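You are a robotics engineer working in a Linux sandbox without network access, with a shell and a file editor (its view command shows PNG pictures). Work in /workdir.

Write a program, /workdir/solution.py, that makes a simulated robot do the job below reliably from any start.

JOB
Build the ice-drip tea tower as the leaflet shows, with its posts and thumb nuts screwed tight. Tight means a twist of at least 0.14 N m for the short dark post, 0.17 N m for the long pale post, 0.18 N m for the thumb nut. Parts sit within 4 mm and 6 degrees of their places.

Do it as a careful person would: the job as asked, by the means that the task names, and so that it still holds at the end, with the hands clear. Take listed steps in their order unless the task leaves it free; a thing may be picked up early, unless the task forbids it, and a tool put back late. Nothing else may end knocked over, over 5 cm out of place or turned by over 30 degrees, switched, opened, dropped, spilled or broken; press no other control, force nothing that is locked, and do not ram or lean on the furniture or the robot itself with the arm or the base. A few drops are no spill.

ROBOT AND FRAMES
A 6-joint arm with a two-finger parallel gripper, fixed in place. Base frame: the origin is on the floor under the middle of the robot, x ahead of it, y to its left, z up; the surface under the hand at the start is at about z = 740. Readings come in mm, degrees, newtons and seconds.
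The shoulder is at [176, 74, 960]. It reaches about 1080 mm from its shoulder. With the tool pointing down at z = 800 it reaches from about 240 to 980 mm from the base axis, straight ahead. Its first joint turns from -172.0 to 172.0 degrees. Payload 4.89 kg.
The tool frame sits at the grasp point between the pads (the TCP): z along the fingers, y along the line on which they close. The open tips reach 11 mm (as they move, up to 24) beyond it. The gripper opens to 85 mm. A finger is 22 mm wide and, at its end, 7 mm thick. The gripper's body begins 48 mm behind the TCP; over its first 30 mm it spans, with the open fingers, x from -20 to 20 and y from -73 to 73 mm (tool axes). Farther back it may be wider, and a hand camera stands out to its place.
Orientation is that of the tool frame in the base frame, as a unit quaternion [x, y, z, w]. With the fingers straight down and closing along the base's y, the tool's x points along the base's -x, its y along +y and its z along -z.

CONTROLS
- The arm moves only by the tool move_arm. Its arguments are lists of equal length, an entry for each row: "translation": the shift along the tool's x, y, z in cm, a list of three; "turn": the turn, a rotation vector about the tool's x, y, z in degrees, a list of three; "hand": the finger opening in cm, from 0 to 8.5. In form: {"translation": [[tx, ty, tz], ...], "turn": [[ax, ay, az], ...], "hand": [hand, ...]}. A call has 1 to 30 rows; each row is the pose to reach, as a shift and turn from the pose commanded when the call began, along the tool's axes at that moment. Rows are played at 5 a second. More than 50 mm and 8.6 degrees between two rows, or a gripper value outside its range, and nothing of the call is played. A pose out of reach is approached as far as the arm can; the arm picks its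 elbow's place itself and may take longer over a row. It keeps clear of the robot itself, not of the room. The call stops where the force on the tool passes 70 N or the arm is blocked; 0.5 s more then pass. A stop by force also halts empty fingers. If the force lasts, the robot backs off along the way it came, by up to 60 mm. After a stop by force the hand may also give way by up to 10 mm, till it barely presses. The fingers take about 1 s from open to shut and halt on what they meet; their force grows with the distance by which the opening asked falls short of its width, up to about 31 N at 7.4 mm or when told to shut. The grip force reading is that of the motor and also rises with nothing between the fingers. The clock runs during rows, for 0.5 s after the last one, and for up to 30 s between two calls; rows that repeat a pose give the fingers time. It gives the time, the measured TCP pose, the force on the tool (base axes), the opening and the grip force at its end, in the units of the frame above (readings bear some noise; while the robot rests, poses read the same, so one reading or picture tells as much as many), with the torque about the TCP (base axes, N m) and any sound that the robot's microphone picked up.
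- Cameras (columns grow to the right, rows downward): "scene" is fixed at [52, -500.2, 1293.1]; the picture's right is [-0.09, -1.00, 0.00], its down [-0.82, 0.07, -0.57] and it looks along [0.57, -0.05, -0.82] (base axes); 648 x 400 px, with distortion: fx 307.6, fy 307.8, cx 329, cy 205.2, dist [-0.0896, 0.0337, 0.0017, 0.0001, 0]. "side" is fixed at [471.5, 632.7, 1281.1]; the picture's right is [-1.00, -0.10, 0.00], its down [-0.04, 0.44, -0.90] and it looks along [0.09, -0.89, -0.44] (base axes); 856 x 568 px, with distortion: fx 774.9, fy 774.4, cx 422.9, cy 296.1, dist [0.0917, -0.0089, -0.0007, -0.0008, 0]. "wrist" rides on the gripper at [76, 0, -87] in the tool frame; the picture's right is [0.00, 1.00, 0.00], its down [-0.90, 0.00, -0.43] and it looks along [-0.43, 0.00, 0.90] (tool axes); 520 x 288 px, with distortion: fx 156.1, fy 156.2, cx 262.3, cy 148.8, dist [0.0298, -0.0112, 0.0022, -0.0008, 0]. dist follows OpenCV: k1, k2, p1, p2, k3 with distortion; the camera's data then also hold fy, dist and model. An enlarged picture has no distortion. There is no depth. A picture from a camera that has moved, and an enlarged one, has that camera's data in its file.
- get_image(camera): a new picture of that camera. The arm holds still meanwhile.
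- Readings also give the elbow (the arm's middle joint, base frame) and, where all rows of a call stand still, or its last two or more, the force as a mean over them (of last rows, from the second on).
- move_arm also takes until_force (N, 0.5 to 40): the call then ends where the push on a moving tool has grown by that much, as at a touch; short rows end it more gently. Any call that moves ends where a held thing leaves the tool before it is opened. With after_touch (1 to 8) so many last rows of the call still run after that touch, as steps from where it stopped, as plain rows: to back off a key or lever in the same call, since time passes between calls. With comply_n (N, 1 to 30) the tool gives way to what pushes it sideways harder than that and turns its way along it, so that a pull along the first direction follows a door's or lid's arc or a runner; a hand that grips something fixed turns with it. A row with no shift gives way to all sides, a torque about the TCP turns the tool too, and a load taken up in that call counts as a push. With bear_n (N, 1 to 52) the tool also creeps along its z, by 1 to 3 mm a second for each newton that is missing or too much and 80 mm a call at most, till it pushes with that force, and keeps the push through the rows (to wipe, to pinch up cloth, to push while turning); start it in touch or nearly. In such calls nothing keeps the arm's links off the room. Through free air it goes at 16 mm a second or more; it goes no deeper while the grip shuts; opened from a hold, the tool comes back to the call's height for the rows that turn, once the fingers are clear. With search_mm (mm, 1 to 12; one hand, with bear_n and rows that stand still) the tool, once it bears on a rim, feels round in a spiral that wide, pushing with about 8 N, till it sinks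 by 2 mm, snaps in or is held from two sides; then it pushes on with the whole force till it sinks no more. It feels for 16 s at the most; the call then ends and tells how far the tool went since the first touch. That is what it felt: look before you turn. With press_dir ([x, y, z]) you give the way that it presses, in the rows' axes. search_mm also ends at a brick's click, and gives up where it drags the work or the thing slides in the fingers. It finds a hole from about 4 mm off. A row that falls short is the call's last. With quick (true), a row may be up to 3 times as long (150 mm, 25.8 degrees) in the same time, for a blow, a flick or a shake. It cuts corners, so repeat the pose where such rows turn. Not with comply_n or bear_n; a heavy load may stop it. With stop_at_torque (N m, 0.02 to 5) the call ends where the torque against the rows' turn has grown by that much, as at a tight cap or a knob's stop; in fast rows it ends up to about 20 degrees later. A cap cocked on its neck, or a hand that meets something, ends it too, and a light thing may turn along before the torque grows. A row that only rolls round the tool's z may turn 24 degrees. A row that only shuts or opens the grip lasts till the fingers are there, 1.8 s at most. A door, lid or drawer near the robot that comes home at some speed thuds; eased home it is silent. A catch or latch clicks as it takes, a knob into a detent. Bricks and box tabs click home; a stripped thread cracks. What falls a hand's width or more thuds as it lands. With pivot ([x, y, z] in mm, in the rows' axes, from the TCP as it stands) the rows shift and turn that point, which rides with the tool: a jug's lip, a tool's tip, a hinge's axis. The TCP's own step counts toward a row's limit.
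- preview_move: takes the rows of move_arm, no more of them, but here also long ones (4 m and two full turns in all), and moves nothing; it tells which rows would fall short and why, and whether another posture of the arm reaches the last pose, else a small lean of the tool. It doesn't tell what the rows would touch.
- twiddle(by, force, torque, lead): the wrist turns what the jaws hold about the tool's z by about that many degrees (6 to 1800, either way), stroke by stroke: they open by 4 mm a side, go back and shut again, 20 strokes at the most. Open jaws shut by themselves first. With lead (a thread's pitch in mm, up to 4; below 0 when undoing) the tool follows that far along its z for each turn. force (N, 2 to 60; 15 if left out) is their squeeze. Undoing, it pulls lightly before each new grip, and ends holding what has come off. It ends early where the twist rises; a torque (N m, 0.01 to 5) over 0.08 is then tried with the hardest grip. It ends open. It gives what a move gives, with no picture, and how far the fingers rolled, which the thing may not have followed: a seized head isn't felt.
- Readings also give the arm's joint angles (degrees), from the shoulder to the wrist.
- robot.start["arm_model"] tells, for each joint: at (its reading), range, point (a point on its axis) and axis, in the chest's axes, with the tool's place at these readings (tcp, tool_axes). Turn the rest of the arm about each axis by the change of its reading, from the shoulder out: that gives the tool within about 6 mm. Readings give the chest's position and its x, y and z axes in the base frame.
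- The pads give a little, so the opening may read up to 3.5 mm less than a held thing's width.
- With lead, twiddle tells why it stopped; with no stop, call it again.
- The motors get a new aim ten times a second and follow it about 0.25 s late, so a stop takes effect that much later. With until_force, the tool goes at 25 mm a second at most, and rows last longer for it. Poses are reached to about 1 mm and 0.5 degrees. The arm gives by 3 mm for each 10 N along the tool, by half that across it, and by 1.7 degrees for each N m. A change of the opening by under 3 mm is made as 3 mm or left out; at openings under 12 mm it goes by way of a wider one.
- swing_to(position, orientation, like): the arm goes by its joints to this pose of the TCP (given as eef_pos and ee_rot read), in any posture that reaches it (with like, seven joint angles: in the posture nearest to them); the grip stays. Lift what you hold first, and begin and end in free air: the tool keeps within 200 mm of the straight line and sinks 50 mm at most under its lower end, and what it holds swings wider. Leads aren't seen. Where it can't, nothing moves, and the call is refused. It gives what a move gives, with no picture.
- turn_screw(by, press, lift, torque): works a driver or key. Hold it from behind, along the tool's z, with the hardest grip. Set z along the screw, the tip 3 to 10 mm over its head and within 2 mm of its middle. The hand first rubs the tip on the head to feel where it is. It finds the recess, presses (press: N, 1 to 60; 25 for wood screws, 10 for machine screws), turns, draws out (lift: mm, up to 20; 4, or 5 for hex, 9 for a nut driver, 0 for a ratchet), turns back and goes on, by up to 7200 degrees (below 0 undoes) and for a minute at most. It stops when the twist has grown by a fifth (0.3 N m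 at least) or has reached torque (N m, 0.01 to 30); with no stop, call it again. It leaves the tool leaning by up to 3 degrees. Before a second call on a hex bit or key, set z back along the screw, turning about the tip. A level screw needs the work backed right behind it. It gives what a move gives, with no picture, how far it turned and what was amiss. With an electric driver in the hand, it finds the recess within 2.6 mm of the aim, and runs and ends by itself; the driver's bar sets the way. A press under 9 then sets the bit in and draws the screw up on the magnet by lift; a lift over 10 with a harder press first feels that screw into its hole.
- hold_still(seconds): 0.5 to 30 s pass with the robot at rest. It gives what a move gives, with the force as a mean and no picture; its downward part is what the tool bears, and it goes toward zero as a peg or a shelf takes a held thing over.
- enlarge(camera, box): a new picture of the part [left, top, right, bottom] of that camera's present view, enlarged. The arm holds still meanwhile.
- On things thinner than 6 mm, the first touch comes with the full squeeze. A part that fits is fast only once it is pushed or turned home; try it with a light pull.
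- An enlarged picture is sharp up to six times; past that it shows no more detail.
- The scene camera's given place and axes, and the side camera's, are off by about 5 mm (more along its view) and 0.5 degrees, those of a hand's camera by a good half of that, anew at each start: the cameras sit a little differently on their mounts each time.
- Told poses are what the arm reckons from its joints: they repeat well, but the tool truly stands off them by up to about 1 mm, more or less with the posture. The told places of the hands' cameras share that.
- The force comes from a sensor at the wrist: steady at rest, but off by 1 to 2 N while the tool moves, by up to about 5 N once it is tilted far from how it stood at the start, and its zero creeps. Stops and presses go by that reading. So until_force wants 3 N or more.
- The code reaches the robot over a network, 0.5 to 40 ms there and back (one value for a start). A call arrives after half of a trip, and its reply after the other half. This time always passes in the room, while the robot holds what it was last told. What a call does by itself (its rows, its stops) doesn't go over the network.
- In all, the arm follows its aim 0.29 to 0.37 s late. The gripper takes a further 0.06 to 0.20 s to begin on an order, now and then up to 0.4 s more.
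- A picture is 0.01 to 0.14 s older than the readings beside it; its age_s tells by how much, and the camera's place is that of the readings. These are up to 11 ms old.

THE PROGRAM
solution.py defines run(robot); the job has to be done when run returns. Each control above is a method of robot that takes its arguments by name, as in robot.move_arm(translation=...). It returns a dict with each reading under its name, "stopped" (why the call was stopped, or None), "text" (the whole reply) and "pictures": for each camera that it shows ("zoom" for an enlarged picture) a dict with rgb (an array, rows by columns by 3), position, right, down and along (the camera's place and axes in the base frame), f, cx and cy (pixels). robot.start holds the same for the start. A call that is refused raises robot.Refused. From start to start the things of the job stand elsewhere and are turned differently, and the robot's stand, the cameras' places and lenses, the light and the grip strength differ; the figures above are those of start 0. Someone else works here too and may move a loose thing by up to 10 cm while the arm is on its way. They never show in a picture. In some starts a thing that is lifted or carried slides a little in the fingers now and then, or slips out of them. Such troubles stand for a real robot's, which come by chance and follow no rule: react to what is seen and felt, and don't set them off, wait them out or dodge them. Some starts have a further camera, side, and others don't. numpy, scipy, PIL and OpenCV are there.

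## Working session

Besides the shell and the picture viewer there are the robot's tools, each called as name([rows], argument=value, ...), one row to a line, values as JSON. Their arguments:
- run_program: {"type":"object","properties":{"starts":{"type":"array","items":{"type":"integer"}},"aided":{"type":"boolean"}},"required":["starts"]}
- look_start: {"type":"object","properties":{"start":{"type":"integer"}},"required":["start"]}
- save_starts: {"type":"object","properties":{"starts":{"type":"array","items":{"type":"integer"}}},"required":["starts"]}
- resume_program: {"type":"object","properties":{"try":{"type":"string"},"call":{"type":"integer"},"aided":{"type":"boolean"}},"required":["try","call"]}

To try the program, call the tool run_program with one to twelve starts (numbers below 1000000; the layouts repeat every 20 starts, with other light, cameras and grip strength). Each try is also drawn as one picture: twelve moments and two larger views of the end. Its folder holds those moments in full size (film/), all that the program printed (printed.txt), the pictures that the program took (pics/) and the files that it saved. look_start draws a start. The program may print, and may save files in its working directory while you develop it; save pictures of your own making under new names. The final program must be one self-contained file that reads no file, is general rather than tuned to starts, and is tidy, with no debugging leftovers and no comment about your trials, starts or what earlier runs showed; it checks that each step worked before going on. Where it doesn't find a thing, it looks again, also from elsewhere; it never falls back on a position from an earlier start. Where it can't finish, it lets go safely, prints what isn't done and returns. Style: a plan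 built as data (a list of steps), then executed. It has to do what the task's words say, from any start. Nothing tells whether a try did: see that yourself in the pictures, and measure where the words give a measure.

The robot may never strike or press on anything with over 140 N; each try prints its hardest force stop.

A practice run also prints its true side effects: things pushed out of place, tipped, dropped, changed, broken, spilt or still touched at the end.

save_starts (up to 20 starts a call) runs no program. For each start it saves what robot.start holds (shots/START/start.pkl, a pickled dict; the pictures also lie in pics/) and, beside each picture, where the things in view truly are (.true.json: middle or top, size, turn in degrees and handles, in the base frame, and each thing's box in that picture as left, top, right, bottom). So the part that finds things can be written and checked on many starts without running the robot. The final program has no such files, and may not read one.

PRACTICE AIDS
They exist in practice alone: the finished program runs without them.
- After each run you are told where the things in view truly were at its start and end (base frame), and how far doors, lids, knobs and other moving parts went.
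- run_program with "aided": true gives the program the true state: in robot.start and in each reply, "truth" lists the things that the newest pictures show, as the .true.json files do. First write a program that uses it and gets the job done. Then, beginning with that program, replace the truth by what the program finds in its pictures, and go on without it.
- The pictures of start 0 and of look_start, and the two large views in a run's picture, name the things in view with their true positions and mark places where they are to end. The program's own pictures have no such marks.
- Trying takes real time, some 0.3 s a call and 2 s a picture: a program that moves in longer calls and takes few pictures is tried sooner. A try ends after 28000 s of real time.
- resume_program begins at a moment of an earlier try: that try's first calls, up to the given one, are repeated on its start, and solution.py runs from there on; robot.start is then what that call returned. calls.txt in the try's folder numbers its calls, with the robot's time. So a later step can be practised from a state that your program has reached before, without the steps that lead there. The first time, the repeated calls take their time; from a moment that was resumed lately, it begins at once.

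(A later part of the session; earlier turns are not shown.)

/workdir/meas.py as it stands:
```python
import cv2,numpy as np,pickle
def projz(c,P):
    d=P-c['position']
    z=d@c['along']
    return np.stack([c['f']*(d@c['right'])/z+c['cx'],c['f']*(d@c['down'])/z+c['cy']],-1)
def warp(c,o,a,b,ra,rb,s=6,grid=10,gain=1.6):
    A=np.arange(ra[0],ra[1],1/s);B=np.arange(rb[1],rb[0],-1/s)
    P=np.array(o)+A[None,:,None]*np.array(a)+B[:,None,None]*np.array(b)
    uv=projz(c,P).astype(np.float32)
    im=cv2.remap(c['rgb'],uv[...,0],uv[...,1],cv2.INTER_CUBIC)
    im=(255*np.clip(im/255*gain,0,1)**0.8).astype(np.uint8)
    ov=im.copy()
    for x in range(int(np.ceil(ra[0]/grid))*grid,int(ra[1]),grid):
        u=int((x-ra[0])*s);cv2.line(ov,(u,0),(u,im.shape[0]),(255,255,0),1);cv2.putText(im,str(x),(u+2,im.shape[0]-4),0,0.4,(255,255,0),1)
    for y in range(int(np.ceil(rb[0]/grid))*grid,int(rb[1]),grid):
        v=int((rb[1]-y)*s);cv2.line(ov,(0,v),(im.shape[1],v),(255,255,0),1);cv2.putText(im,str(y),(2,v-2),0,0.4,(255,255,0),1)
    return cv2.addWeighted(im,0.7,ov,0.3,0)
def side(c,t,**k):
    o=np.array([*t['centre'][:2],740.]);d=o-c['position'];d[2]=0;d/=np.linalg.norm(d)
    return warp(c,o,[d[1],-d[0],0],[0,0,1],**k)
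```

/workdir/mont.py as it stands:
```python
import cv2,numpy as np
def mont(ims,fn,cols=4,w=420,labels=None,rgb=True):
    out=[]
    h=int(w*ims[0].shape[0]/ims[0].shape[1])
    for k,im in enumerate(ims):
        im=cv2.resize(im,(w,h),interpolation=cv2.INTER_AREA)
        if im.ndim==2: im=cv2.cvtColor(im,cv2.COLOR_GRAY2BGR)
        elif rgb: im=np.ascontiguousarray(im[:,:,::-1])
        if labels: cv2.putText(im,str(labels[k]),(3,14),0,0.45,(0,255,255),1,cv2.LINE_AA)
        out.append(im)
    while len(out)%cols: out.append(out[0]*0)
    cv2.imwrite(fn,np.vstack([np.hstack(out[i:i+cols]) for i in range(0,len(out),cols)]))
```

View /workdir/v/a.png

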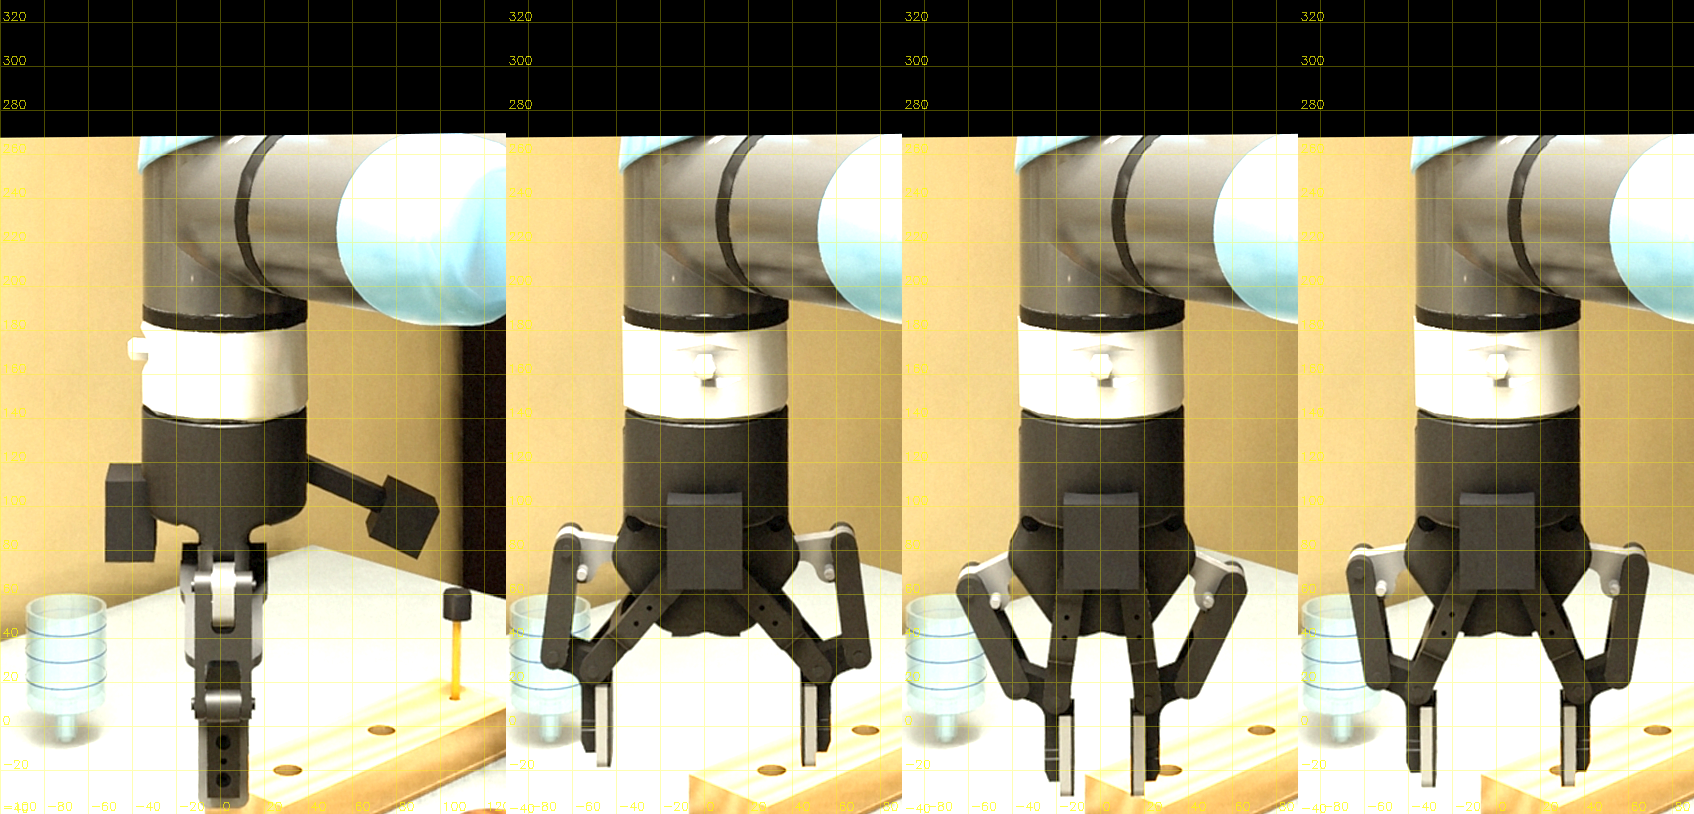

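View /workdir/v/b.png

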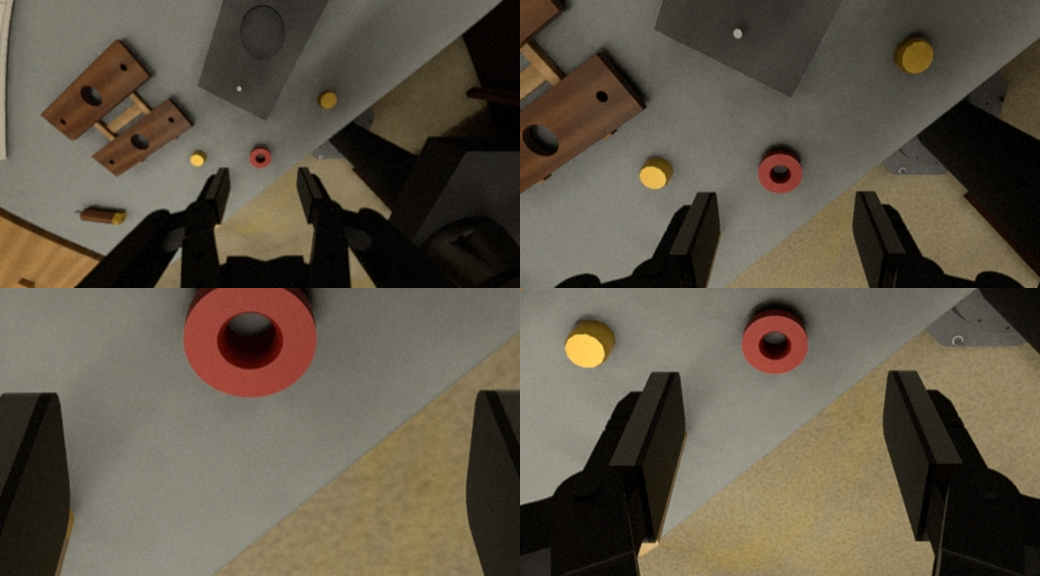

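```bash
cd /workdir && cat > t1.py <<'E'
import pickle,cv2,numpy as np
from mont import mont
def proj(c,P):
    d=P-c['position'];z=d@c['along'];z=np.where(z>1,z,np.nan)
    x=d@c['right']/z;y=d@c['down']/z;r=x*x+y*y;k=c['dist']
    s=1+k[0]*r+k[1]*r*r
    return np.stack([c['f']*x*s+c['cx'],c['fy']*y*s+c['cy']],-1)
ims=[]
for i in range(20):
    c=pickle.load(open(f'shots/{i}/start.pkl','rb'))['pictures']['scene']
    X,Y=np.meshgrid(np.arange(-200,1400,4.),np.arange(400,-1300,-4.))
    uv=np.nan_to_num(proj(c,np.stack([X,Y,X*0+740],-1)),nan=-9).astype(np.float32)
    im=cv2.remap(c['rgb'],uv[...,0],uv[...,1],cv2.INTER_LINEAR)
    im=np.clip(im*1.4,0,255).astype(np.uint8)
    cv2.circle(im,(int(260/4),100),4,(255,0,0),-1);cv2.circle(im,(int(260/4),100),int(950/4),(255,0,0),1)
    ims.append(im)
mont(ims,'v/a.png',cols=5,w=340,labels=range(20))
E
python3 t1.py
```

```text
(no output)
```

View /workdir/v/a.png

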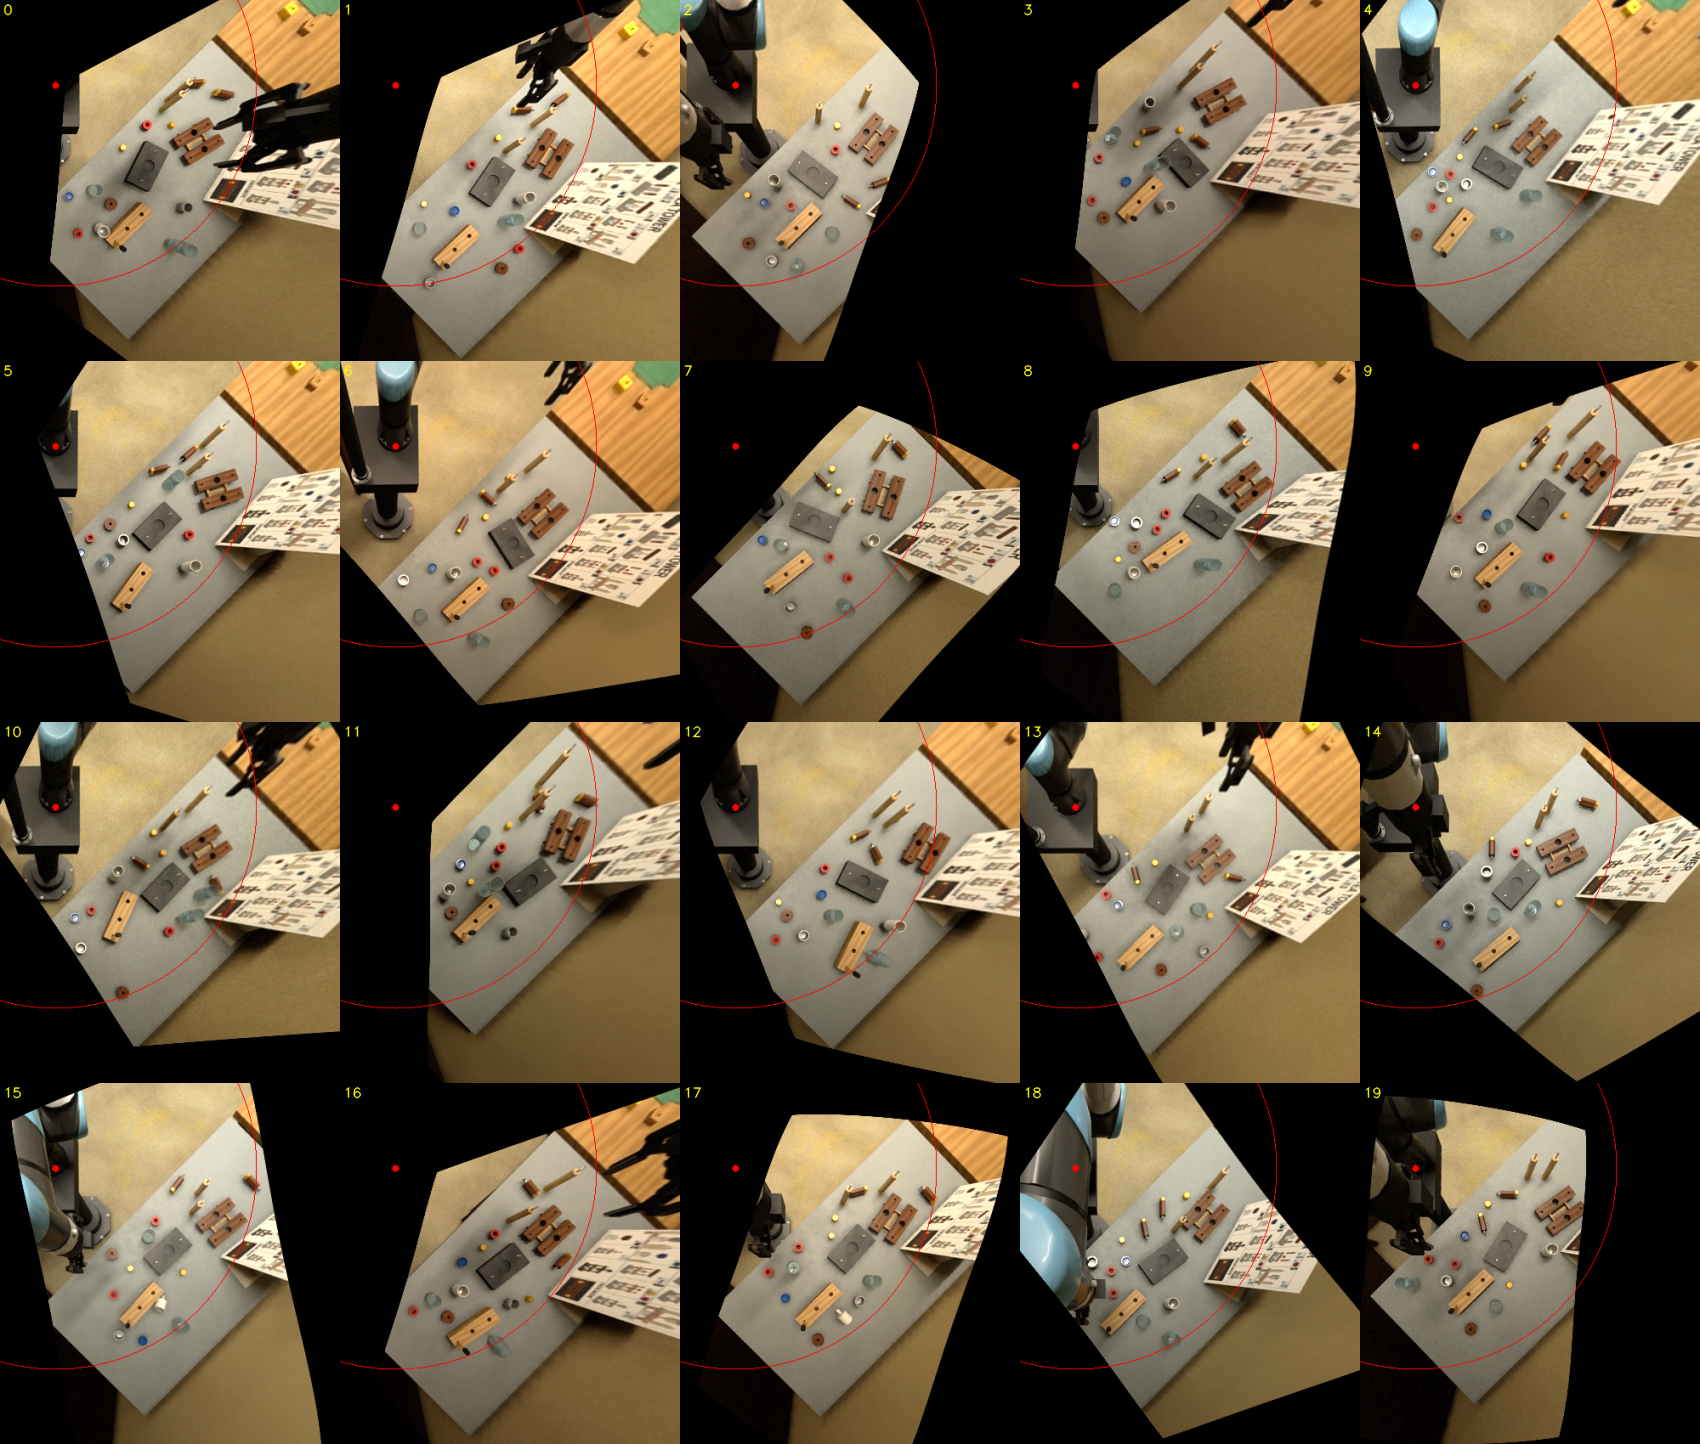

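```bash
mkdir -p /workdir/src && cd /workdir && cat > src/a_geom.py <<'E'
import cv2
import numpy as np
from scipy import ndimage
from scipy.optimize import least_squares
from scipy.spatial.transform import Rotation

# ----------------------------------------------------------------------------
# Geometry: millimetres, degrees, 4 x 4 poses
# ----------------------------------------------------------------------------

X, Y, Z = np.eye(3)
TABLE = 740.0


def unit(v):
    v = np.asarray(v, float)
    return v / np.linalg.norm(v, axis=-1, keepdims=True)


def turn(vector):
    """Rotation matrix of a rotation vector in degrees."""
    return cv2.Rodrigues(np.radians(np.asarray(vector, float)))[0]


def turn_vector(rotation):
    return Rotation.from_matrix(rotation[:3, :3]).as_rotvec(degrees=True)


def pose(position=(0, 0, 0), rotation=None):
    t = np.eye(4)
    t[:3, 3] = position
    if rotation is not None:
        t[:3, :3] = rotation
    return t


def inverse(t):
    return pose(-t[:3, :3].T @ t[:3, 3], t[:3, :3].T)


def apply(t, points):
    return np.asarray(points, float) @ t[:3, :3].T + t[:3, 3]


def shifted(t, vector):
    return pose(t[:3, 3] + vector, t[:3, :3])


def heading(angle):
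    return np.array([np.cos(np.radians(angle)), np.sin(np.radians(angle)), 0.0])


def bearing(v):
    return float(np.degrees(np.arctan2(v[1], v[0])))


def wrap(angle, period=360.0):
    return (angle + period / 2) % period - period / 2


def angle_between(a, b):
    return float(np.degrees(np.arccos(np.clip(unit(a) @ unit(b), -1, 1))))


def flat_distance(a, b):
    return float(np.hypot(a[0] - b[0], a[1] - b[1]))


def hand_axes(yaw, lean=0.0):
    """Tool axes: fingers down, the camera facing `yaw`, the tips leaning that way by `lean`."""
    return turn(Z * yaw) @ turn(Y * (180.0 - lean))
E
cat > src/b_arm.py <<'E'


# ----------------------------------------------------------------------------
# The arm
# ----------------------------------------------------------------------------

class Kinematics:
    """Closed-form kinematics of the arm in its elbow-up posture, sized from the robot's own model."""

    def __init__(self, start):
        model = start['arm_model']
        points = np.array(model['point']) + start['chest position']
        side = np.array(model['axis'][1])
        self.origin = points[0]
        self.upper = np.linalg.norm(np.cross(points[3] - points[1], side))
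        self.fore = np.linalg.norm(np.cross(points[4] - points[3], side))
        self.offset = (points[5] - points[0]) @ side
        self.elbow_offset = (points[3] - points[0]) @ side
        tcp = np.array(model['tcp']) + start['chest position']
        self.link = abs((tcp - points[5]) @ model['axis'][5])
        self.length = (tcp - points[5]) @ model['axis'][6]
        self.limits = np.array(model['range'])[[0, 1, 3, 4, 5, 6]]

    def forward(self, q):
        """The tool's pose, and the elbow and the three wrist joints' places."""
        swing = turn(Z * q[0])
        ahead, side = swing[:, 0], swing[:, 1]
        a, b = np.radians([q[1], q[1] + q[2]])
        elbow = self.origin + self.elbow_offset * side + self.upper * (np.sin(a) * ahead + np.cos(a) * Z)
        first = elbow + self.fore * (np.sin(b) * ahead + np.cos(b) * Z)
        second = first + (self.offset - self.elbow_offset) * side
        pitched = swing @ turn(Y * (q[1] + q[2] - q[3]))
        third = second + self.link * pitched[:, 0]
        axes = pitched @ turn(X * (90 - q[4])) @ turn(Y * 180) @ turn(Z * q[5])
        return pose(third + self.length * axes[:, 2], axes), np.array([elbow, first, second, third])

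    def solve(self, tool, margin=4.0):
        """Joint angles for a tool pose, or None where it is out of easy reach."""
        axis = tool[:3, 2]
        wrist = tool[:3, 3] - self.length * axis - self.origin
        radius = np.hypot(wrist[0], wrist[1])
        if radius < self.offset + 130:
            return None
        q0 = bearing(wrist) - np.degrees(np.arcsin(self.offset / radius))
        ahead, side = heading(q0), heading(q0 + 90)
        link = np.cross(axis, side)
        if np.linalg.norm(link) < 0.4:
            return None
        link = unit(link)
        pitch = np.degrees(np.arctan2(-link[2], link @ ahead))
        x, z = (wrist - self.link * link) @ ahead, (wrist - self.link * link)[2]
        bend = (x * x + z * z - self.upper ** 2 - self.fore ** 2) / (2 * self.upper * self.fore)
        if abs(bend) > np.cos(np.radians(10 + 2 * margin)):
            return None
        q2 = np.arccos(bend)
        q1 = np.arctan2(x, z) - np.arctan2(self.fore * np.sin(q2), self.upper + self.fore * bend)
        q1, q2 = np.degrees([q1, q2])
        q4 = np.degrees(np.arccos(np.clip(axis @ side, -1, 1)))
        q = np.array([q0, q1, q2, q1 + q2 - pitch, q4, 0.0])
        q[5] = bearing(self.forward(q)[0][:3, :3].T @ tool[:3, 0])
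        inside = np.all(q > self.limits[:, 0] + margin) and np.all(q < self.limits[:, 1] - margin)
        return q if inside else None


class Arm:
    """Moves the tool through absolute poses and keeps the latest readings."""

    def __init__(self, robot):
        self.robot = robot
        self.kin = Kinematics(robot.start)
        self.hand = float(min(robot.start['opening'], 85.0))
        self.note(robot.start)
        self.aim = self.tool.copy()

    def note(self, reply):
        self.reply = reply
        self.tool = pose(reply['eef_pos'], Rotation.from_quat(reply['ee_rot']).as_matrix())
        self.joints = np.array(reply['joint angles'])[[0, 1, 3, 4, 5, 6]]
        self.opening = reply['opening']
        self.force = np.array(reply.get('mean force', reply['force']))
        return reply

    def play(self, poses, hand=None, **options):
        """One call through these poses. Returns the reason for a stop, or None."""
        if hand is not None:
            self.hand = float(np.clip(hand, 0, 85))
        steps = [inverse(self.aim) @ p for p in poses]
        reply = self.note(self.robot.move_arm(
            translation=[(s[:3, 3] / 10).tolist() for s in steps],
            turn=[turn_vector(s).tolist() for s in steps],
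            hand=[self.hand / 10] * len(steps), **options))
        off = inverse(poses[-1]) @ self.tool
        astray = np.linalg.norm(off[:3, 3]) > 2.5 or np.linalg.norm(turn_vector(off)) > 1.0
        self.aim = self.tool.copy() if reply['stopped'] or astray or 'bear_n' in options else poses[-1]
        return reply['stopped']

    def follow(self, poses, hand=None, **options):
        """Plays any number of poses, in as many calls as it takes."""
        for first in range(0, len(poses), 20):
            stop = self.play(poses[first:first + 20], hand, **options)
            if stop:
                return stop
        return None

    @staticmethod
    def line(start, end, step=45.0, angle=8.0):
        shift, spin = end[:3, 3] - start[:3, 3], turn_vector(inverse(start) @ end)
        count = int(max(1, np.ceil(np.linalg.norm(shift) / step), np.ceil(np.linalg.norm(spin) / angle)))
        return [pose(start[:3, 3] + shift * s, start[:3, :3] @ turn(spin * s))
                for s in np.arange(1, count + 1) / count]

    def arc(self, start, end):
        """Poses between two reachable ones, with all joints turning evenly."""
        a, b = self.kin.solve(start, -3.0), self.kin.solve(end, -3.0)
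        if a is None or b is None:
            return self.line(start, end)
        count = 1
        while True:
            poses = [self.kin.forward(a + (b - a) * s)[0] for s in np.arange(1, count) / count] + [end]
            steps = [inverse(p) @ n for p, n in zip([start] + poses, poses)]
            size = max(max(np.linalg.norm(s[:3, 3]) / 47, np.linalg.norm(turn_vector(s)) / 8.2) for s in steps)
            if size <= 1 and np.abs(b - a).max() <= 12 * count:
                return poses
            count = max(count + 1, int(count * size))

    def move(self, target, hand=None, step=45.0, **options):
        return self.follow(self.line(self.aim, target, step), hand, **options)
E
cat > exp_collect.py <<'E'

import pickle
def run(robot):
    arm=Arm(robot); log=open('log.txt','w'); out=[]
    def shot(tag,box):
        r=robot.enlarge(camera='wrist',box=box)
        out.append(dict(tag=tag,pic=r['pictures']['zoom'],reply={k:v for k,v in arm.reply.items() if k not in('pictures','truth')},aim=arm.aim.copy()))
    def go(T):
        assert arm.kin.solve(T) is not None,T
        s=arm.follow(arm.arc(arm.aim,T)+[T]); print(s,(inverse(T)@arm.tool)[:3,3].round(2),turn_vector(inverse(T)@arm.tool).round(2),(arm.kin.solve(T)-arm.joints).round(1),file=log)
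    t=arm.aim.copy();t[2,3]=1080;arm.move(t)
    for r,azs in ((520,(10,-15,-40,-65,-90)),(770,(-85,-67,-49,-31,-13,5))):
        for az in azs:
            go(pose(np.array([60,0,1080.])+heading(az)*r,hand_axes(az)));shot('survey',[110,0,414,168])
    b=[t for t in robot.start['truth'] if t['name']=='tower base'][0]
    c=np.array([*b['centre'][:2],762.]);az=bearing(c-[60,0,0])
    for dy,h,back in ((-130,170,0),(-45,150,30),(45,250,0),(130,170,-20)):
        T=pose(c+Z*h+heading(az+dy)*back,hand_axes(az+dy))
        if arm.kin.solve(T) is None: continue
        go(T);shot('base',[132,24,392,168])
    pickle.dump(dict(shots=out,truth=robot.start['truth'],start={k:v for k,v in robot.start.items()}),open('data.pkl','wb'))
E
cat src/a_geom.py src/b_arm.py exp_collect.py > solution.py
python3 - <<'E'
import pickle
exec(open('src/a_geom.py').read()+open('src/b_arm.py').read())
for i in range(0,20,4):
    s=pickle.load(open(f'shots/{i}/start.pkl','rb'))
    k=Kinematics(s);T=pose(s['eef_pos'],Rotation.from_quat(s['ee_rot']).as_matrix())
    print(k.solve(T).round(1),s['joint angles'],(k.forward(k.solve(T))[0]-T).round(3).max())
print(vars(k))
for lean,yaw in ((30,0),(30,60),(45,-120)):
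    T=pose([500,-300,850],hand_axes(yaw,lean));q=k.solve(T);print(q,np.abs(k.forward(q)[0]-T).max())
# leaflet
s=pickle.load(open('shots/0/start.pkl','rb'))['pictures']['side']
def ray(c,u,v):
    x=cv2.undistortPoints(np.array([[[u,v]]],float),np.array([[c['f'],0,c['cx']],[0,c['fy'],c['cy']],[0,0,1]]),c['dist'])[0,0]
    return c['along']+x[0]*c['right']+x[1]*c['down']
def onz(c,u,v,z): d=ray(c,u,v);return c['position']+d*(z-c['position'][2])/d[2]
a=onz(s,323,278,740);b=onz(s,84,380,740);print(a,b,np.linalg.norm(a-b))
e=unit(b-a);d=ray(s,249,106);t=s['position']+d*((a-s['position'])@e)/(d@e);print(t,np.linalg.norm(t-a),angle_between(t-a,Z))
E
```

```text
[-57.5   8.8  99.9 108.8  90.  -57.5] [-57.5, 8.8, 0.0, 99.9, 108.7, 90.0, -57.5] 0.0
[-14.4  -0.8  98.9  98.2  90.1 -14.5] [-14.4, -0.9, 0.0, 99.0, 98.2, 90.1, -14.5] 0.0
[ 10.1   3.8 109.8 113.8  90.   10.1] [10.1, 3.8, 0.0, 109.8, 113.7, 90.0, 10.1] 0.0
[ -7.1   2.9 109.9 112.8  90.   -7.1] [-7.1, 2.9, 0.0, 109.9, 112.8, 90.0, -7.1] 0.0
[-48.8   9.6  94.4 103.9  89.9 -48.7] [-48.8, 9.6, 0.0, 94.4, 103.9, 89.9, -48.7] 0.0
{'origin': array([ 60. ,   0. , 960.2]), 'upper': np.float64(425.0178560146394), 'fore': np.float64(392.0099778070259), 'offset': np.float64(134.00103000000001), 'elbow_offset': np.float64(7.016639999999999), 'link': np.float64(99.94563999999998), 'length': np.float64(242.0133199999999), 'limits': array([[-170.,  170.],
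       [ -95.,  112.],
       [   2.,  164.],
       [ -66.,  273.],
       [-170.,  170.],
       [-175.,  175.]])}
[-61.06129294  16.15603601 132.76364104 164.52815969  64.0511288
 -57.44392123] 5.684341886080802e-14
[ -60.82267298   21.54913567  111.49458688  116.56422479   64.57186884
 -124.56525377] 1.1368683772161603e-13
[-30.28926471  27.76482259 115.868012   143.9220956  134.99926981
  89.5909214 ] 1.1368683772161603e-13
[ 750.54935893 -518.05807163  740.        ] [ 986.50626533 -180.69766116  740.        ] 411.68884880672243
[ 874.07768765 -604.4563608  1000.37004555] 300.8595569149334 30.069237806499363
```

run_program(starts=[0,6,12,15], aided=true)

```text
start 0: the program ran to its end; ended at 41 s after 32 calls; force stops 0; side effects: none; picture: runs/005_start0/film.png
truly, at the start (base frame, mm): tower base middle [480.0, -374.0, 757.0], turned 63.0 degrees; glass beaker middle [231.0, -487.0, 773.0], turned -45.0 degrees; tower shelf middle [694.0, -218.0, 757.0], turned -148.0 degrees; seat ring middle [484.0, -181.0, 749.0], turned -31.0 degrees; tower shelf middle [742.0, -295.0, 757.0], turned -148.0 degrees; seat ring middle [166.0, -682.0, 749.0], turned -154.0 degrees; leaf funnel middle [259.0, -655.0, 776.0], turned -16.0 degrees; leaf basket middle [647.0, -560.0, 758.0], turned -21.0 degrees; drip plate middle [124.0, -512.0, 748.0], turned 129.0 degrees; ice funnel middle [593.0, -725.0, 786.0], turned -69.0 degrees; funnel lid middle [317.0, -547.0, 748.0], turned -14.0 degrees; valve needle middle [323.0, -710.0, 796.0], turned -135.0 degrees; short dark post middle [852.0, -34.0, 752.0], turned -13.0 degrees; long pale post middle [564.0, -100.0, 797.0], turned -108.0 degrees; thumb nut middle [605.0, -177.0, 748.0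], turned 138.0 degrees; short dark post middle [701.0, 18.0, 752.0], turned -177.0 degrees
truly, at the end (base frame, mm): tower base middle [480.0, -374.0, 757.0], turned 63.0 degrees; glass beaker middle [231.0, -487.0, 773.0], turned -45.0 degrees; tower shelf middle [694.0, -218.0, 757.0], turned -148.0 degrees; seat ring middle [484.0, -181.0, 749.0], turned -31.0 degrees; tower shelf middle [742.0, -295.0, 757.0], turned -148.0 degrees; seat ring middle [166.0, -682.0, 749.0], turned -154.0 degrees; leaf funnel middle [259.0, -655.0, 776.0], turned -16.0 degrees; leaf basket middle [647.0, -560.0, 758.0], turned -21.0 degrees; drip plate middle [124.0, -512.0, 748.0], turned 129.0 degrees; ice funnel middle [593.0, -725.0, 786.0], turned -69.0 degrees; funnel lid middle [317.0, -547.0, 748.0], turned -14.0 degrees; valve needle middle [323.0, -710.0, 796.0], turned -135.0 degrees; short dark post middle [852.0, -34.0, 752.0], turned -13.0 degrees; long pale post middle [564.0, -100.0, 797.0], turned -108.0 degrees; thumb nut middle [605.0, -177.0, 748.0], turned 138.0 degrees; short dark post middle [701.0, 18.0, 752.0], turned -177.0 degrees

start 6: the program ran to its end; ended at 38 s after 32 calls; force stops 0; side effects: none; picture: runs/005_start6/film.png
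truly, at the start (base frame, mm): tower base middle [596.0, -472.0, 757.0], turned -58.0 degrees; glass beaker middle [169.0, -798.0, 773.0], turned 21.0 degrees; tower shelf middle [712.0, -302.0, 757.0], turned -137.0 degrees; seat ring middle [438.0, -554.0, 749.0], turned 167.0 degrees; tower shelf middle [774.0, -368.0, 757.0], turned -137.0 degrees; seat ring middle [517.0, -595.0, 749.0], turned -131.0 degrees; leaf funnel middle [315.0, -606.0, 776.0], turned 112.0 degrees; leaf basket middle [93.0, -633.0, 758.0], turned -172.0 degrees; drip plate middle [228.0, -577.0, 748.0], turned -103.0 degrees; ice funnel middle [419.0, -899.0, 786.0], turned -82.0 degrees; funnel lid middle [582.0, -750.0, 748.0], turned 53.0 degrees; valve needle middle [308.0, -790.0, 796.0], turned -138.0 degrees; short dark post middle [495.0, -260.0, 752.0], turned -42.0 degrees; long pale post middle [550.0, -218.0, 797.0], turned -138.0 degrees; thumb nut middle [592.0, -160.0, 748.0], turned -34.0 degrees; short dark post middle [374.0, -374.0, 752.0], turned 60.0 degrees
truly, at the end (base frame, mm): tower base middle [596.0, -472.0, 757.0], turned -58.0 degrees; glass beaker middle [169.0, -798.0, 773.0], turned 21.0 degrees; tower shelf middle [712.0, -302.0, 757.0], turned -137.0 degrees; seat ring middle [438.0, -554.0, 749.0], turned 167.0 degrees; tower shelf middle [774.0, -368.0, 757.0], turned -137.0 degrees; seat ring middle [517.0, -595.0, 749.0], turned -131.0 degrees; leaf funnel middle [315.0, -606.0, 776.0], turned 112.0 degrees; leaf basket middle [93.0, -633.0, 758.0], turned -172.0 degrees; drip plate middle [228.0, -577.0, 748.0], turned -103.0 degrees; ice funnel middle [419.0, -899.0, 786.0], turned -82.0 degrees; funnel lid middle [582.0, -750.0, 748.0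], turned 53.0 degrees; valve needle middle [308.0, -790.0, 796.0], turned -138.0 degrees; short dark post middle [495.0, -260.0, 752.0], turned -42.0 degrees; long pale post middle [550.0, -218.0, 797.0], turned -138.0 degrees; thumb nut middle [592.0, -160.0, 748.0], turned -34.0 degrees; short dark post middle [374.0, -374.0, 752.0], turned 60.0 degrees

start 12: the program ran to its end; ended at 38 s after 32 calls; force stops 0; side effects: none; picture: runs/005_start12/film.png
truly, at the start (base frame, mm): tower base middle [637.0, -358.0, 757.0], turned 153.0 degrees; glass beaker middle [494.0, -512.0, 773.0], turned -157.0 degrees; tower shelf middle [894.0, -181.0, 757.0], turned -121.0 degrees; seat ring middle [242.0, -621.0, 749.0], turned -64.0 degrees; tower shelf middle [971.0, -228.0, 757.0], turned -121.0 degrees; seat ring middle [467.0, -294.0, 749.0], turned 38.0 degrees; leaf funnel middle [750.0, -557.0, 776.0], turned 168.0 degrees; leaf basket middle [364.0, -599.0, 758.0], turned -47.0 degrees; drip plate middle [454.0, -414.0, 748.0], turned 82.0 degrees; ice funnel middle [693.0, -698.0, 768.0], turned -118.0 degrees; funnel lid middle [294.0, -511.0, 748.0], turned -127.0 degrees; valve needle middle [551.0, -739.0, 796.0], turned -117.0 degrees; short dark post middle [704.0, -224.0, 752.0], turned 116.0 degrees; long pale post middle [761.0, -88.0, 797.0], turned -138.0 degrees; thumb nut middle [808.0, -61.0, 748.0], turned 171.0 degrees; short dark post middle [637.0, -139.0, 752.0], turned 23.0 degrees
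truly, at the end (base frame, mm): tower base middle [637.0, -358.0, 757.0], turned 153.0 degrees; glass beaker middle [494.0, -512.0, 773.0], turned -157.0 degrees; tower shelf middle [894.0, -181.0, 757.0], turned -121.0 degrees; seat ring middle [242.0, -621.0, 749.0], turned -64.0 degrees; tower shelf middle [971.0, -228.0, 757.0], turned -121.0 degrees; seat ring middle [467.0, -294.0, 749.0], turned 38.0 degrees; leaf funnel middle [750.0, -557.0, 776.0], turned 168.0 degrees; leaf basket middle [364.0, -599.0, 758.0], turned -47.0 degrees; drip plate middle [454.0, -414.0, 748.0], turned 82.0 degrees; ice funnel middle [693.0, -698.0, 768.0], turned -118.0 degrees; funnel lid middle [294.0, -511.0, 748.0], turned -127.0 degrees; valve needle middle [551.0, -739.0, 796.0], turned -117.0 degrees; short dark post middle [704.0, -224.0, 752.0], turned 116.0 degrees; long pale post middle [761.0, -88.0, 797.0], turned -138.0 degrees; thumb nut middle [808.0, -61.0, 748.0], turned 171.0 degrees; short dark post middle [637.0, -139.0, 752.0], turned 23.0 degrees

start 15: the program ran to its end; ended at 40 s after 32 calls; force stops 0; side effects: none; picture: runs/005_start15/film.png
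truly, at the start (base frame, mm): tower base middle [580.0, -394.0, 757.0], turned -137.0 degrees; glass beaker middle [487.0, -332.0, 773.0], turned -143.0 degrees; tower shelf middle [801.0, -226.0, 757.0], turned -141.0 degrees; seat ring middle [525.0, -252.0, 749.0], turned 170.0 degrees; tower shelf middle [858.0, -296.0, 757.0], turned -141.0 degrees; seat ring middle [328.0, -594.0, 749.0], turned -6.0 degrees; leaf funnel middle [548.0, -630.0, 764.0], turned 120.0 degrees; leaf basket middle [354.0, -778.0, 758.0], turned -114.0 degrees; drip plate middle [463.0, -811.0, 748.0], turned -171.0 degrees; ice funnel middle [626.0, -722.0, 786.0], turned -137.0 degrees; funnel lid middle [321.0, -402.0, 748.0], turned 84.0 degrees; valve needle middle [395.0, -710.0, 796.0], turned -132.0 degrees; short dark post middle [629.0, -76.0, 752.0], turned 52.0 degrees; long pale post middle [698.0, -210.0, 797.0], turned -116.0 degrees; thumb nut middle [652.0, -492.0, 748.0], turned 115.0 degrees; short dark post middle [979.0, -78.0, 752.0], turned -46.0 degrees
truly, at the end (base frame, mm): tower base middle [580.0, -394.0, 757.0], turned -137.0 degrees; glass beaker middle [487.0, -332.0, 773.0], turned -143.0 degrees; tower shelf middle [801.0, -226.0, 757.0], turned -141.0 degrees; seat ring middle [525.0, -252.0, 749.0], turned 170.0 degrees; tower shelf middle [858.0, -296.0, 757.0], turned -141.0 degrees; seat ring middle [328.0, -594.0, 749.0], turned -6.0 degrees; leaf funnel middle [548.0, -630.0, 764.0], turned 120.0 degrees; leaf basket middle [354.0, -778.0, 758.0], turned -114.0 degrees; drip plate middle [463.0, -811.0, 748.0], turned -171.0 degrees; ice funnel middle [626.0, -722.0, 786.0], turned -137.0 degrees; funnel lid middle [321.0, -402.0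, 748.0], turned 84.0 degrees; valve needle middle [395.0, -710.0, 796.0], turned -132.0 degrees; short dark post middle [629.0, -76.0, 752.0], turned 52.0 degrees; long pale post middle [698.0, -210.0, 797.0], turned -116.0 degrees; thumb nut middle [652.0, -492.0, 748.0], turned 115.0 degrees; short dark post middle [979.0, -78.0, 752.0], turned -46.0 degrees
```

```bash
cd /workdir; ls -la --time-style=full-iso runs/005*/data.pkl; cat runs/005_start0/log.txt; python3 -c "
import pickle
from mont import mont
d=pickle.load(open('runs/005_start12/data.pkl','rb'))
mont([s['pic']['rgb'] for s in d['shots']],'v/a.png',cols=3,w=520)
"
```

```text
-rw-r--r-- 1 agent agent 9477185 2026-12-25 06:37:55.101515203 +0000 runs/005_start0/data.pkl
-rw-r--r-- 1 agent agent 9477144 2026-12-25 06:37:53.313515117 +0000 runs/005_start12/data.pkl
-rw-r--r-- 1 agent agent 9477187 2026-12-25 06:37:52.961515101 +0000 runs/005_start15/data.pkl
-rw-r--r-- 1 agent agent 9477196 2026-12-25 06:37:52.445515076 +0000 runs/005_start6/data.pkl
None [-0.02  0.1   0.2 ] [-0.24  0.09  0.02] [0.1 0.  0.1 0.2 0.1 0.1]
None [ 0.24 -0.6   0.  ] [0.   0.   0.06] [0.1 0.  0.  0.  0.  0.1]
None [-0.39 -0.53  0.  ] [-0.04 -0.11 -0.12] [ 0.1  0.  -0.1 -0.2  0.   0.1]
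None [-0.41 -0.59  0.  ] [-0.16 -0.04 -0.07] [0.2 0.  0.  0.1 0.2 0.3]
None [ 0.6 -0.6  0.1] [ 0.16  0.32 -0.16] [-0.  -0.1  0.1  0.3 -0.2  0.1]
None [-0.44  0.05  0.2 ] [0.16 0.01 0.06] [-0.  -0.1  0.  -0.  -0.1 -0.1]
None [0.   0.48 0.2 ] [ 0.13 -0.22  0.32] [-0.   0.1 -0.4 -0.3 -0.1 -0.3]
None [-0.39 -0.43  0.  ] [-0.    0.   -0.07] [ 0.1 -0.1  0.  -0.1  0.   0.2]
None [ 0.16 -0.35  0.  ] [ 0.08 -0.14 -0.04] [-0.   0.1 -0.3 -0.4 -0.1 -0. ]
None [ 0.14 -1.46  0.1 ] [0.   0.   0.33] [ 0.1 -0.1  0.1  0.   0.  -0.2]
None [ 0.45 -0.87  0.  ] [ 0.11  0.12 -0.04] [ 0.1  0.   0.   0.1 -0.1  0.1]
None [ 0.11 -0.08 -0.3 ] [0.1  0.24 0.17] [ 0.1  0.1 -0.   0.1  0.2 -0.2]
None [-0.45 -0.06  0.1 ] [0.07 0.25 0.07] [-0.  -0.2  0.2  0.2  0.  -0.1]
None [-0.08 -0.31  0.2 ] [ 0.23  0.01 -0.12] [-0.1  0.  -0.1 -0.3 -0.2  0. ]
None [-0.3  -0.18  0.5 ] [-0.08  0.08  0.1 ] [-0.1 -0.  -0.  -0.  -0.1 -0.2]
```

View /workdir/v/a.png

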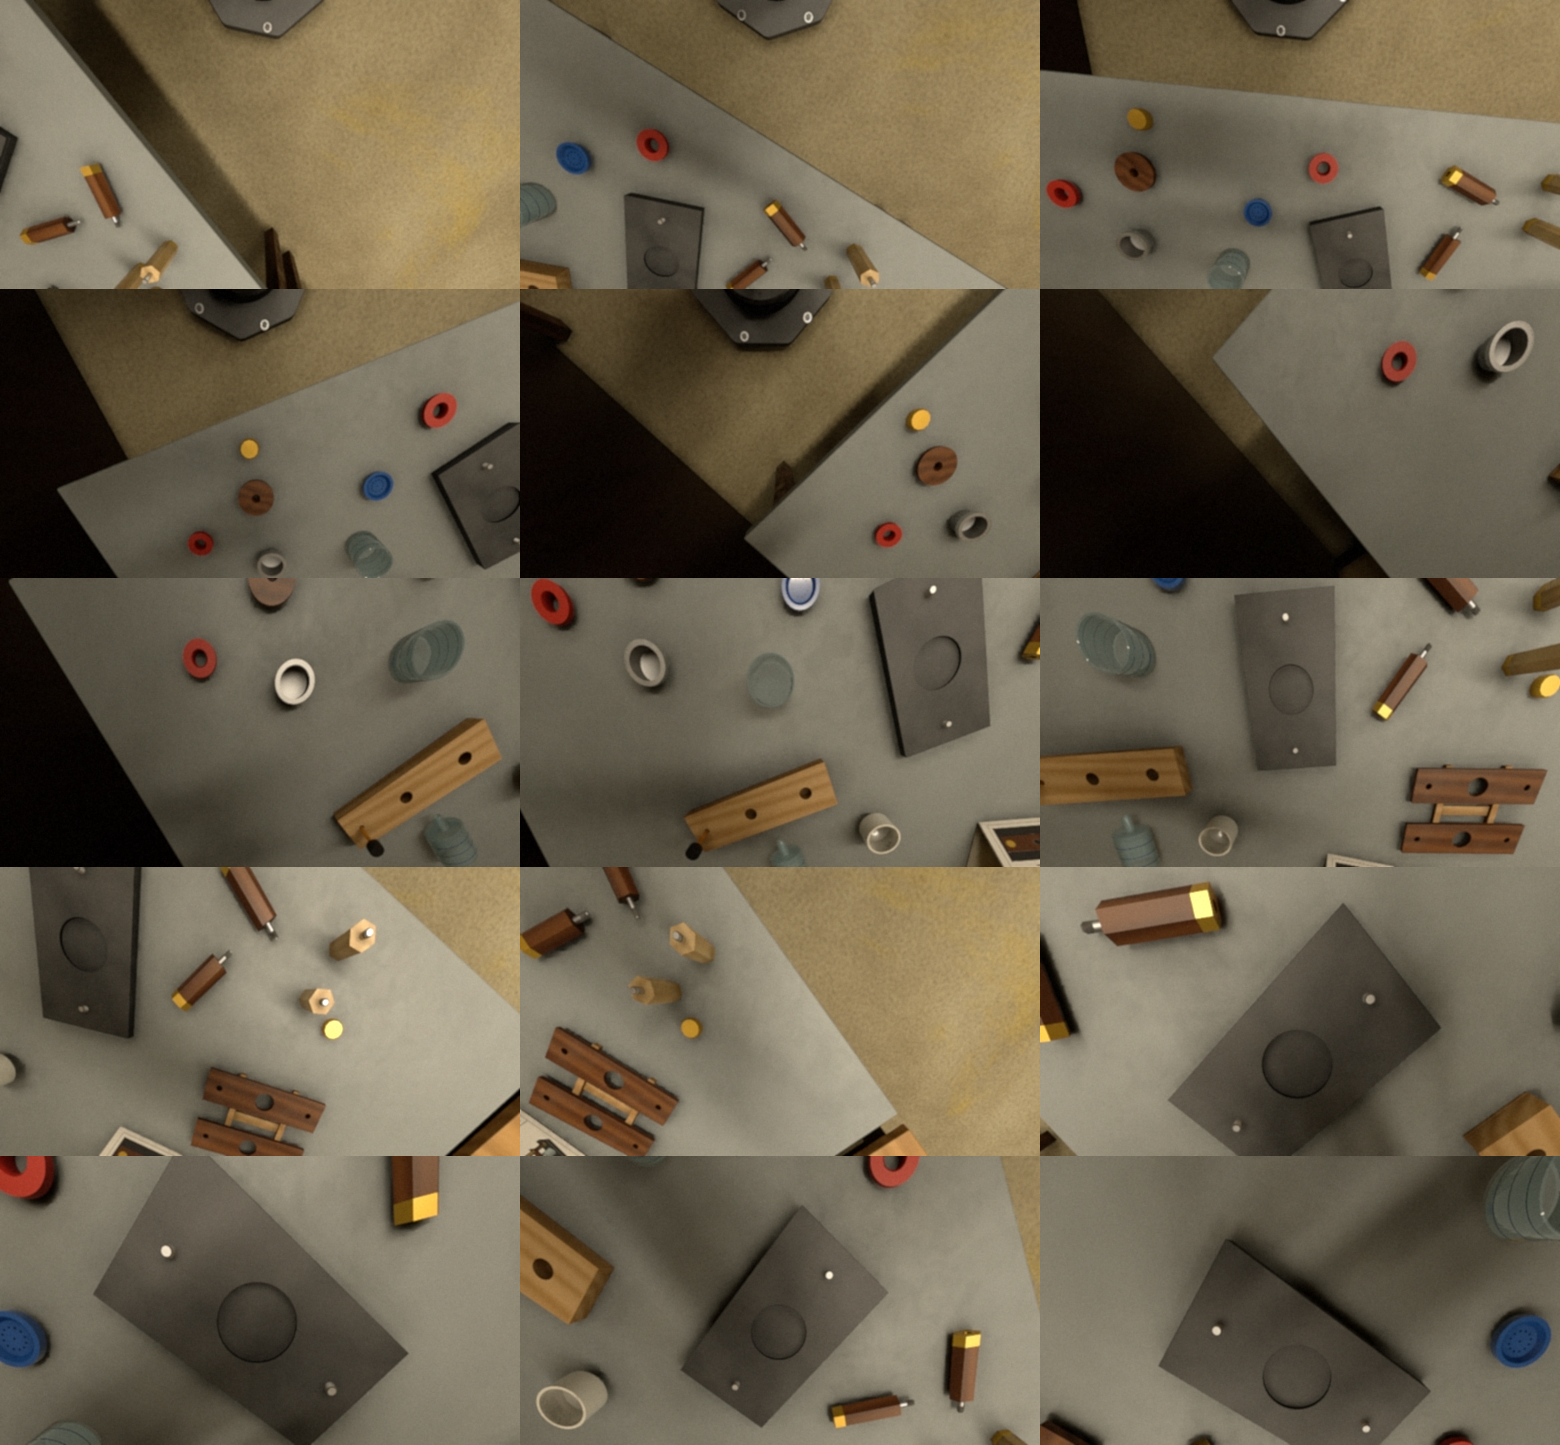

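```bash
cd /workdir && python3 -c "
from meas import *
z=pickle.load(open('runs/003_start0/zooms.pkl','rb'))
def top(i,h,**k):
    c,t=z[i][2],z[i][1];a=np.radians(t['yaw'])
    return warp(c,[*t['centre'][:2],h],[np.cos(a),np.sin(a),0],[-np.sin(a),np.cos(a),0],**k)
a=top(16,762,ra=(-120,120),rb=(-70,70),s=3.5);b=top(18,762,ra=(-120,120),rb=(-70,70),s=3.5)
z=pickle.load(open('runs/003_start17/zooms.pkl','rb'))
r2=np.hstack([top(16+i,h,ra=(-35,35),rb=(-35,35),s=4.8) for i,h in ((3,758),(7,776),(8,756),(10,757),(14,757))])
z0=pickle.load(open('runs/003_start0/zooms.pkl','rb'))
r3=np.hstack([side(z0[6][2],z0[6][1],ra=(-35,35),rb=(-12,85),s=4.8),side(z0[7][2],z0[7][1],ra=(-35,35),rb=(-12,85),s=4.8),side(z0[8][2],z0[8][1],ra=(-35,35),rb=(-12,85),s=4.8),side(z[14][2],z[14][1],ra=(-35,35),rb=(-12,85),s=4.8),side(z[8][2],z[8][1],ra=(-35,35),rb=(-12,85),s=4.8)])
cv2.imwrite('v/a.png',np.vstack([np.hstack([a,b]),r2,r3])[:,:,::-1])
"
```

```text
(no output)
```

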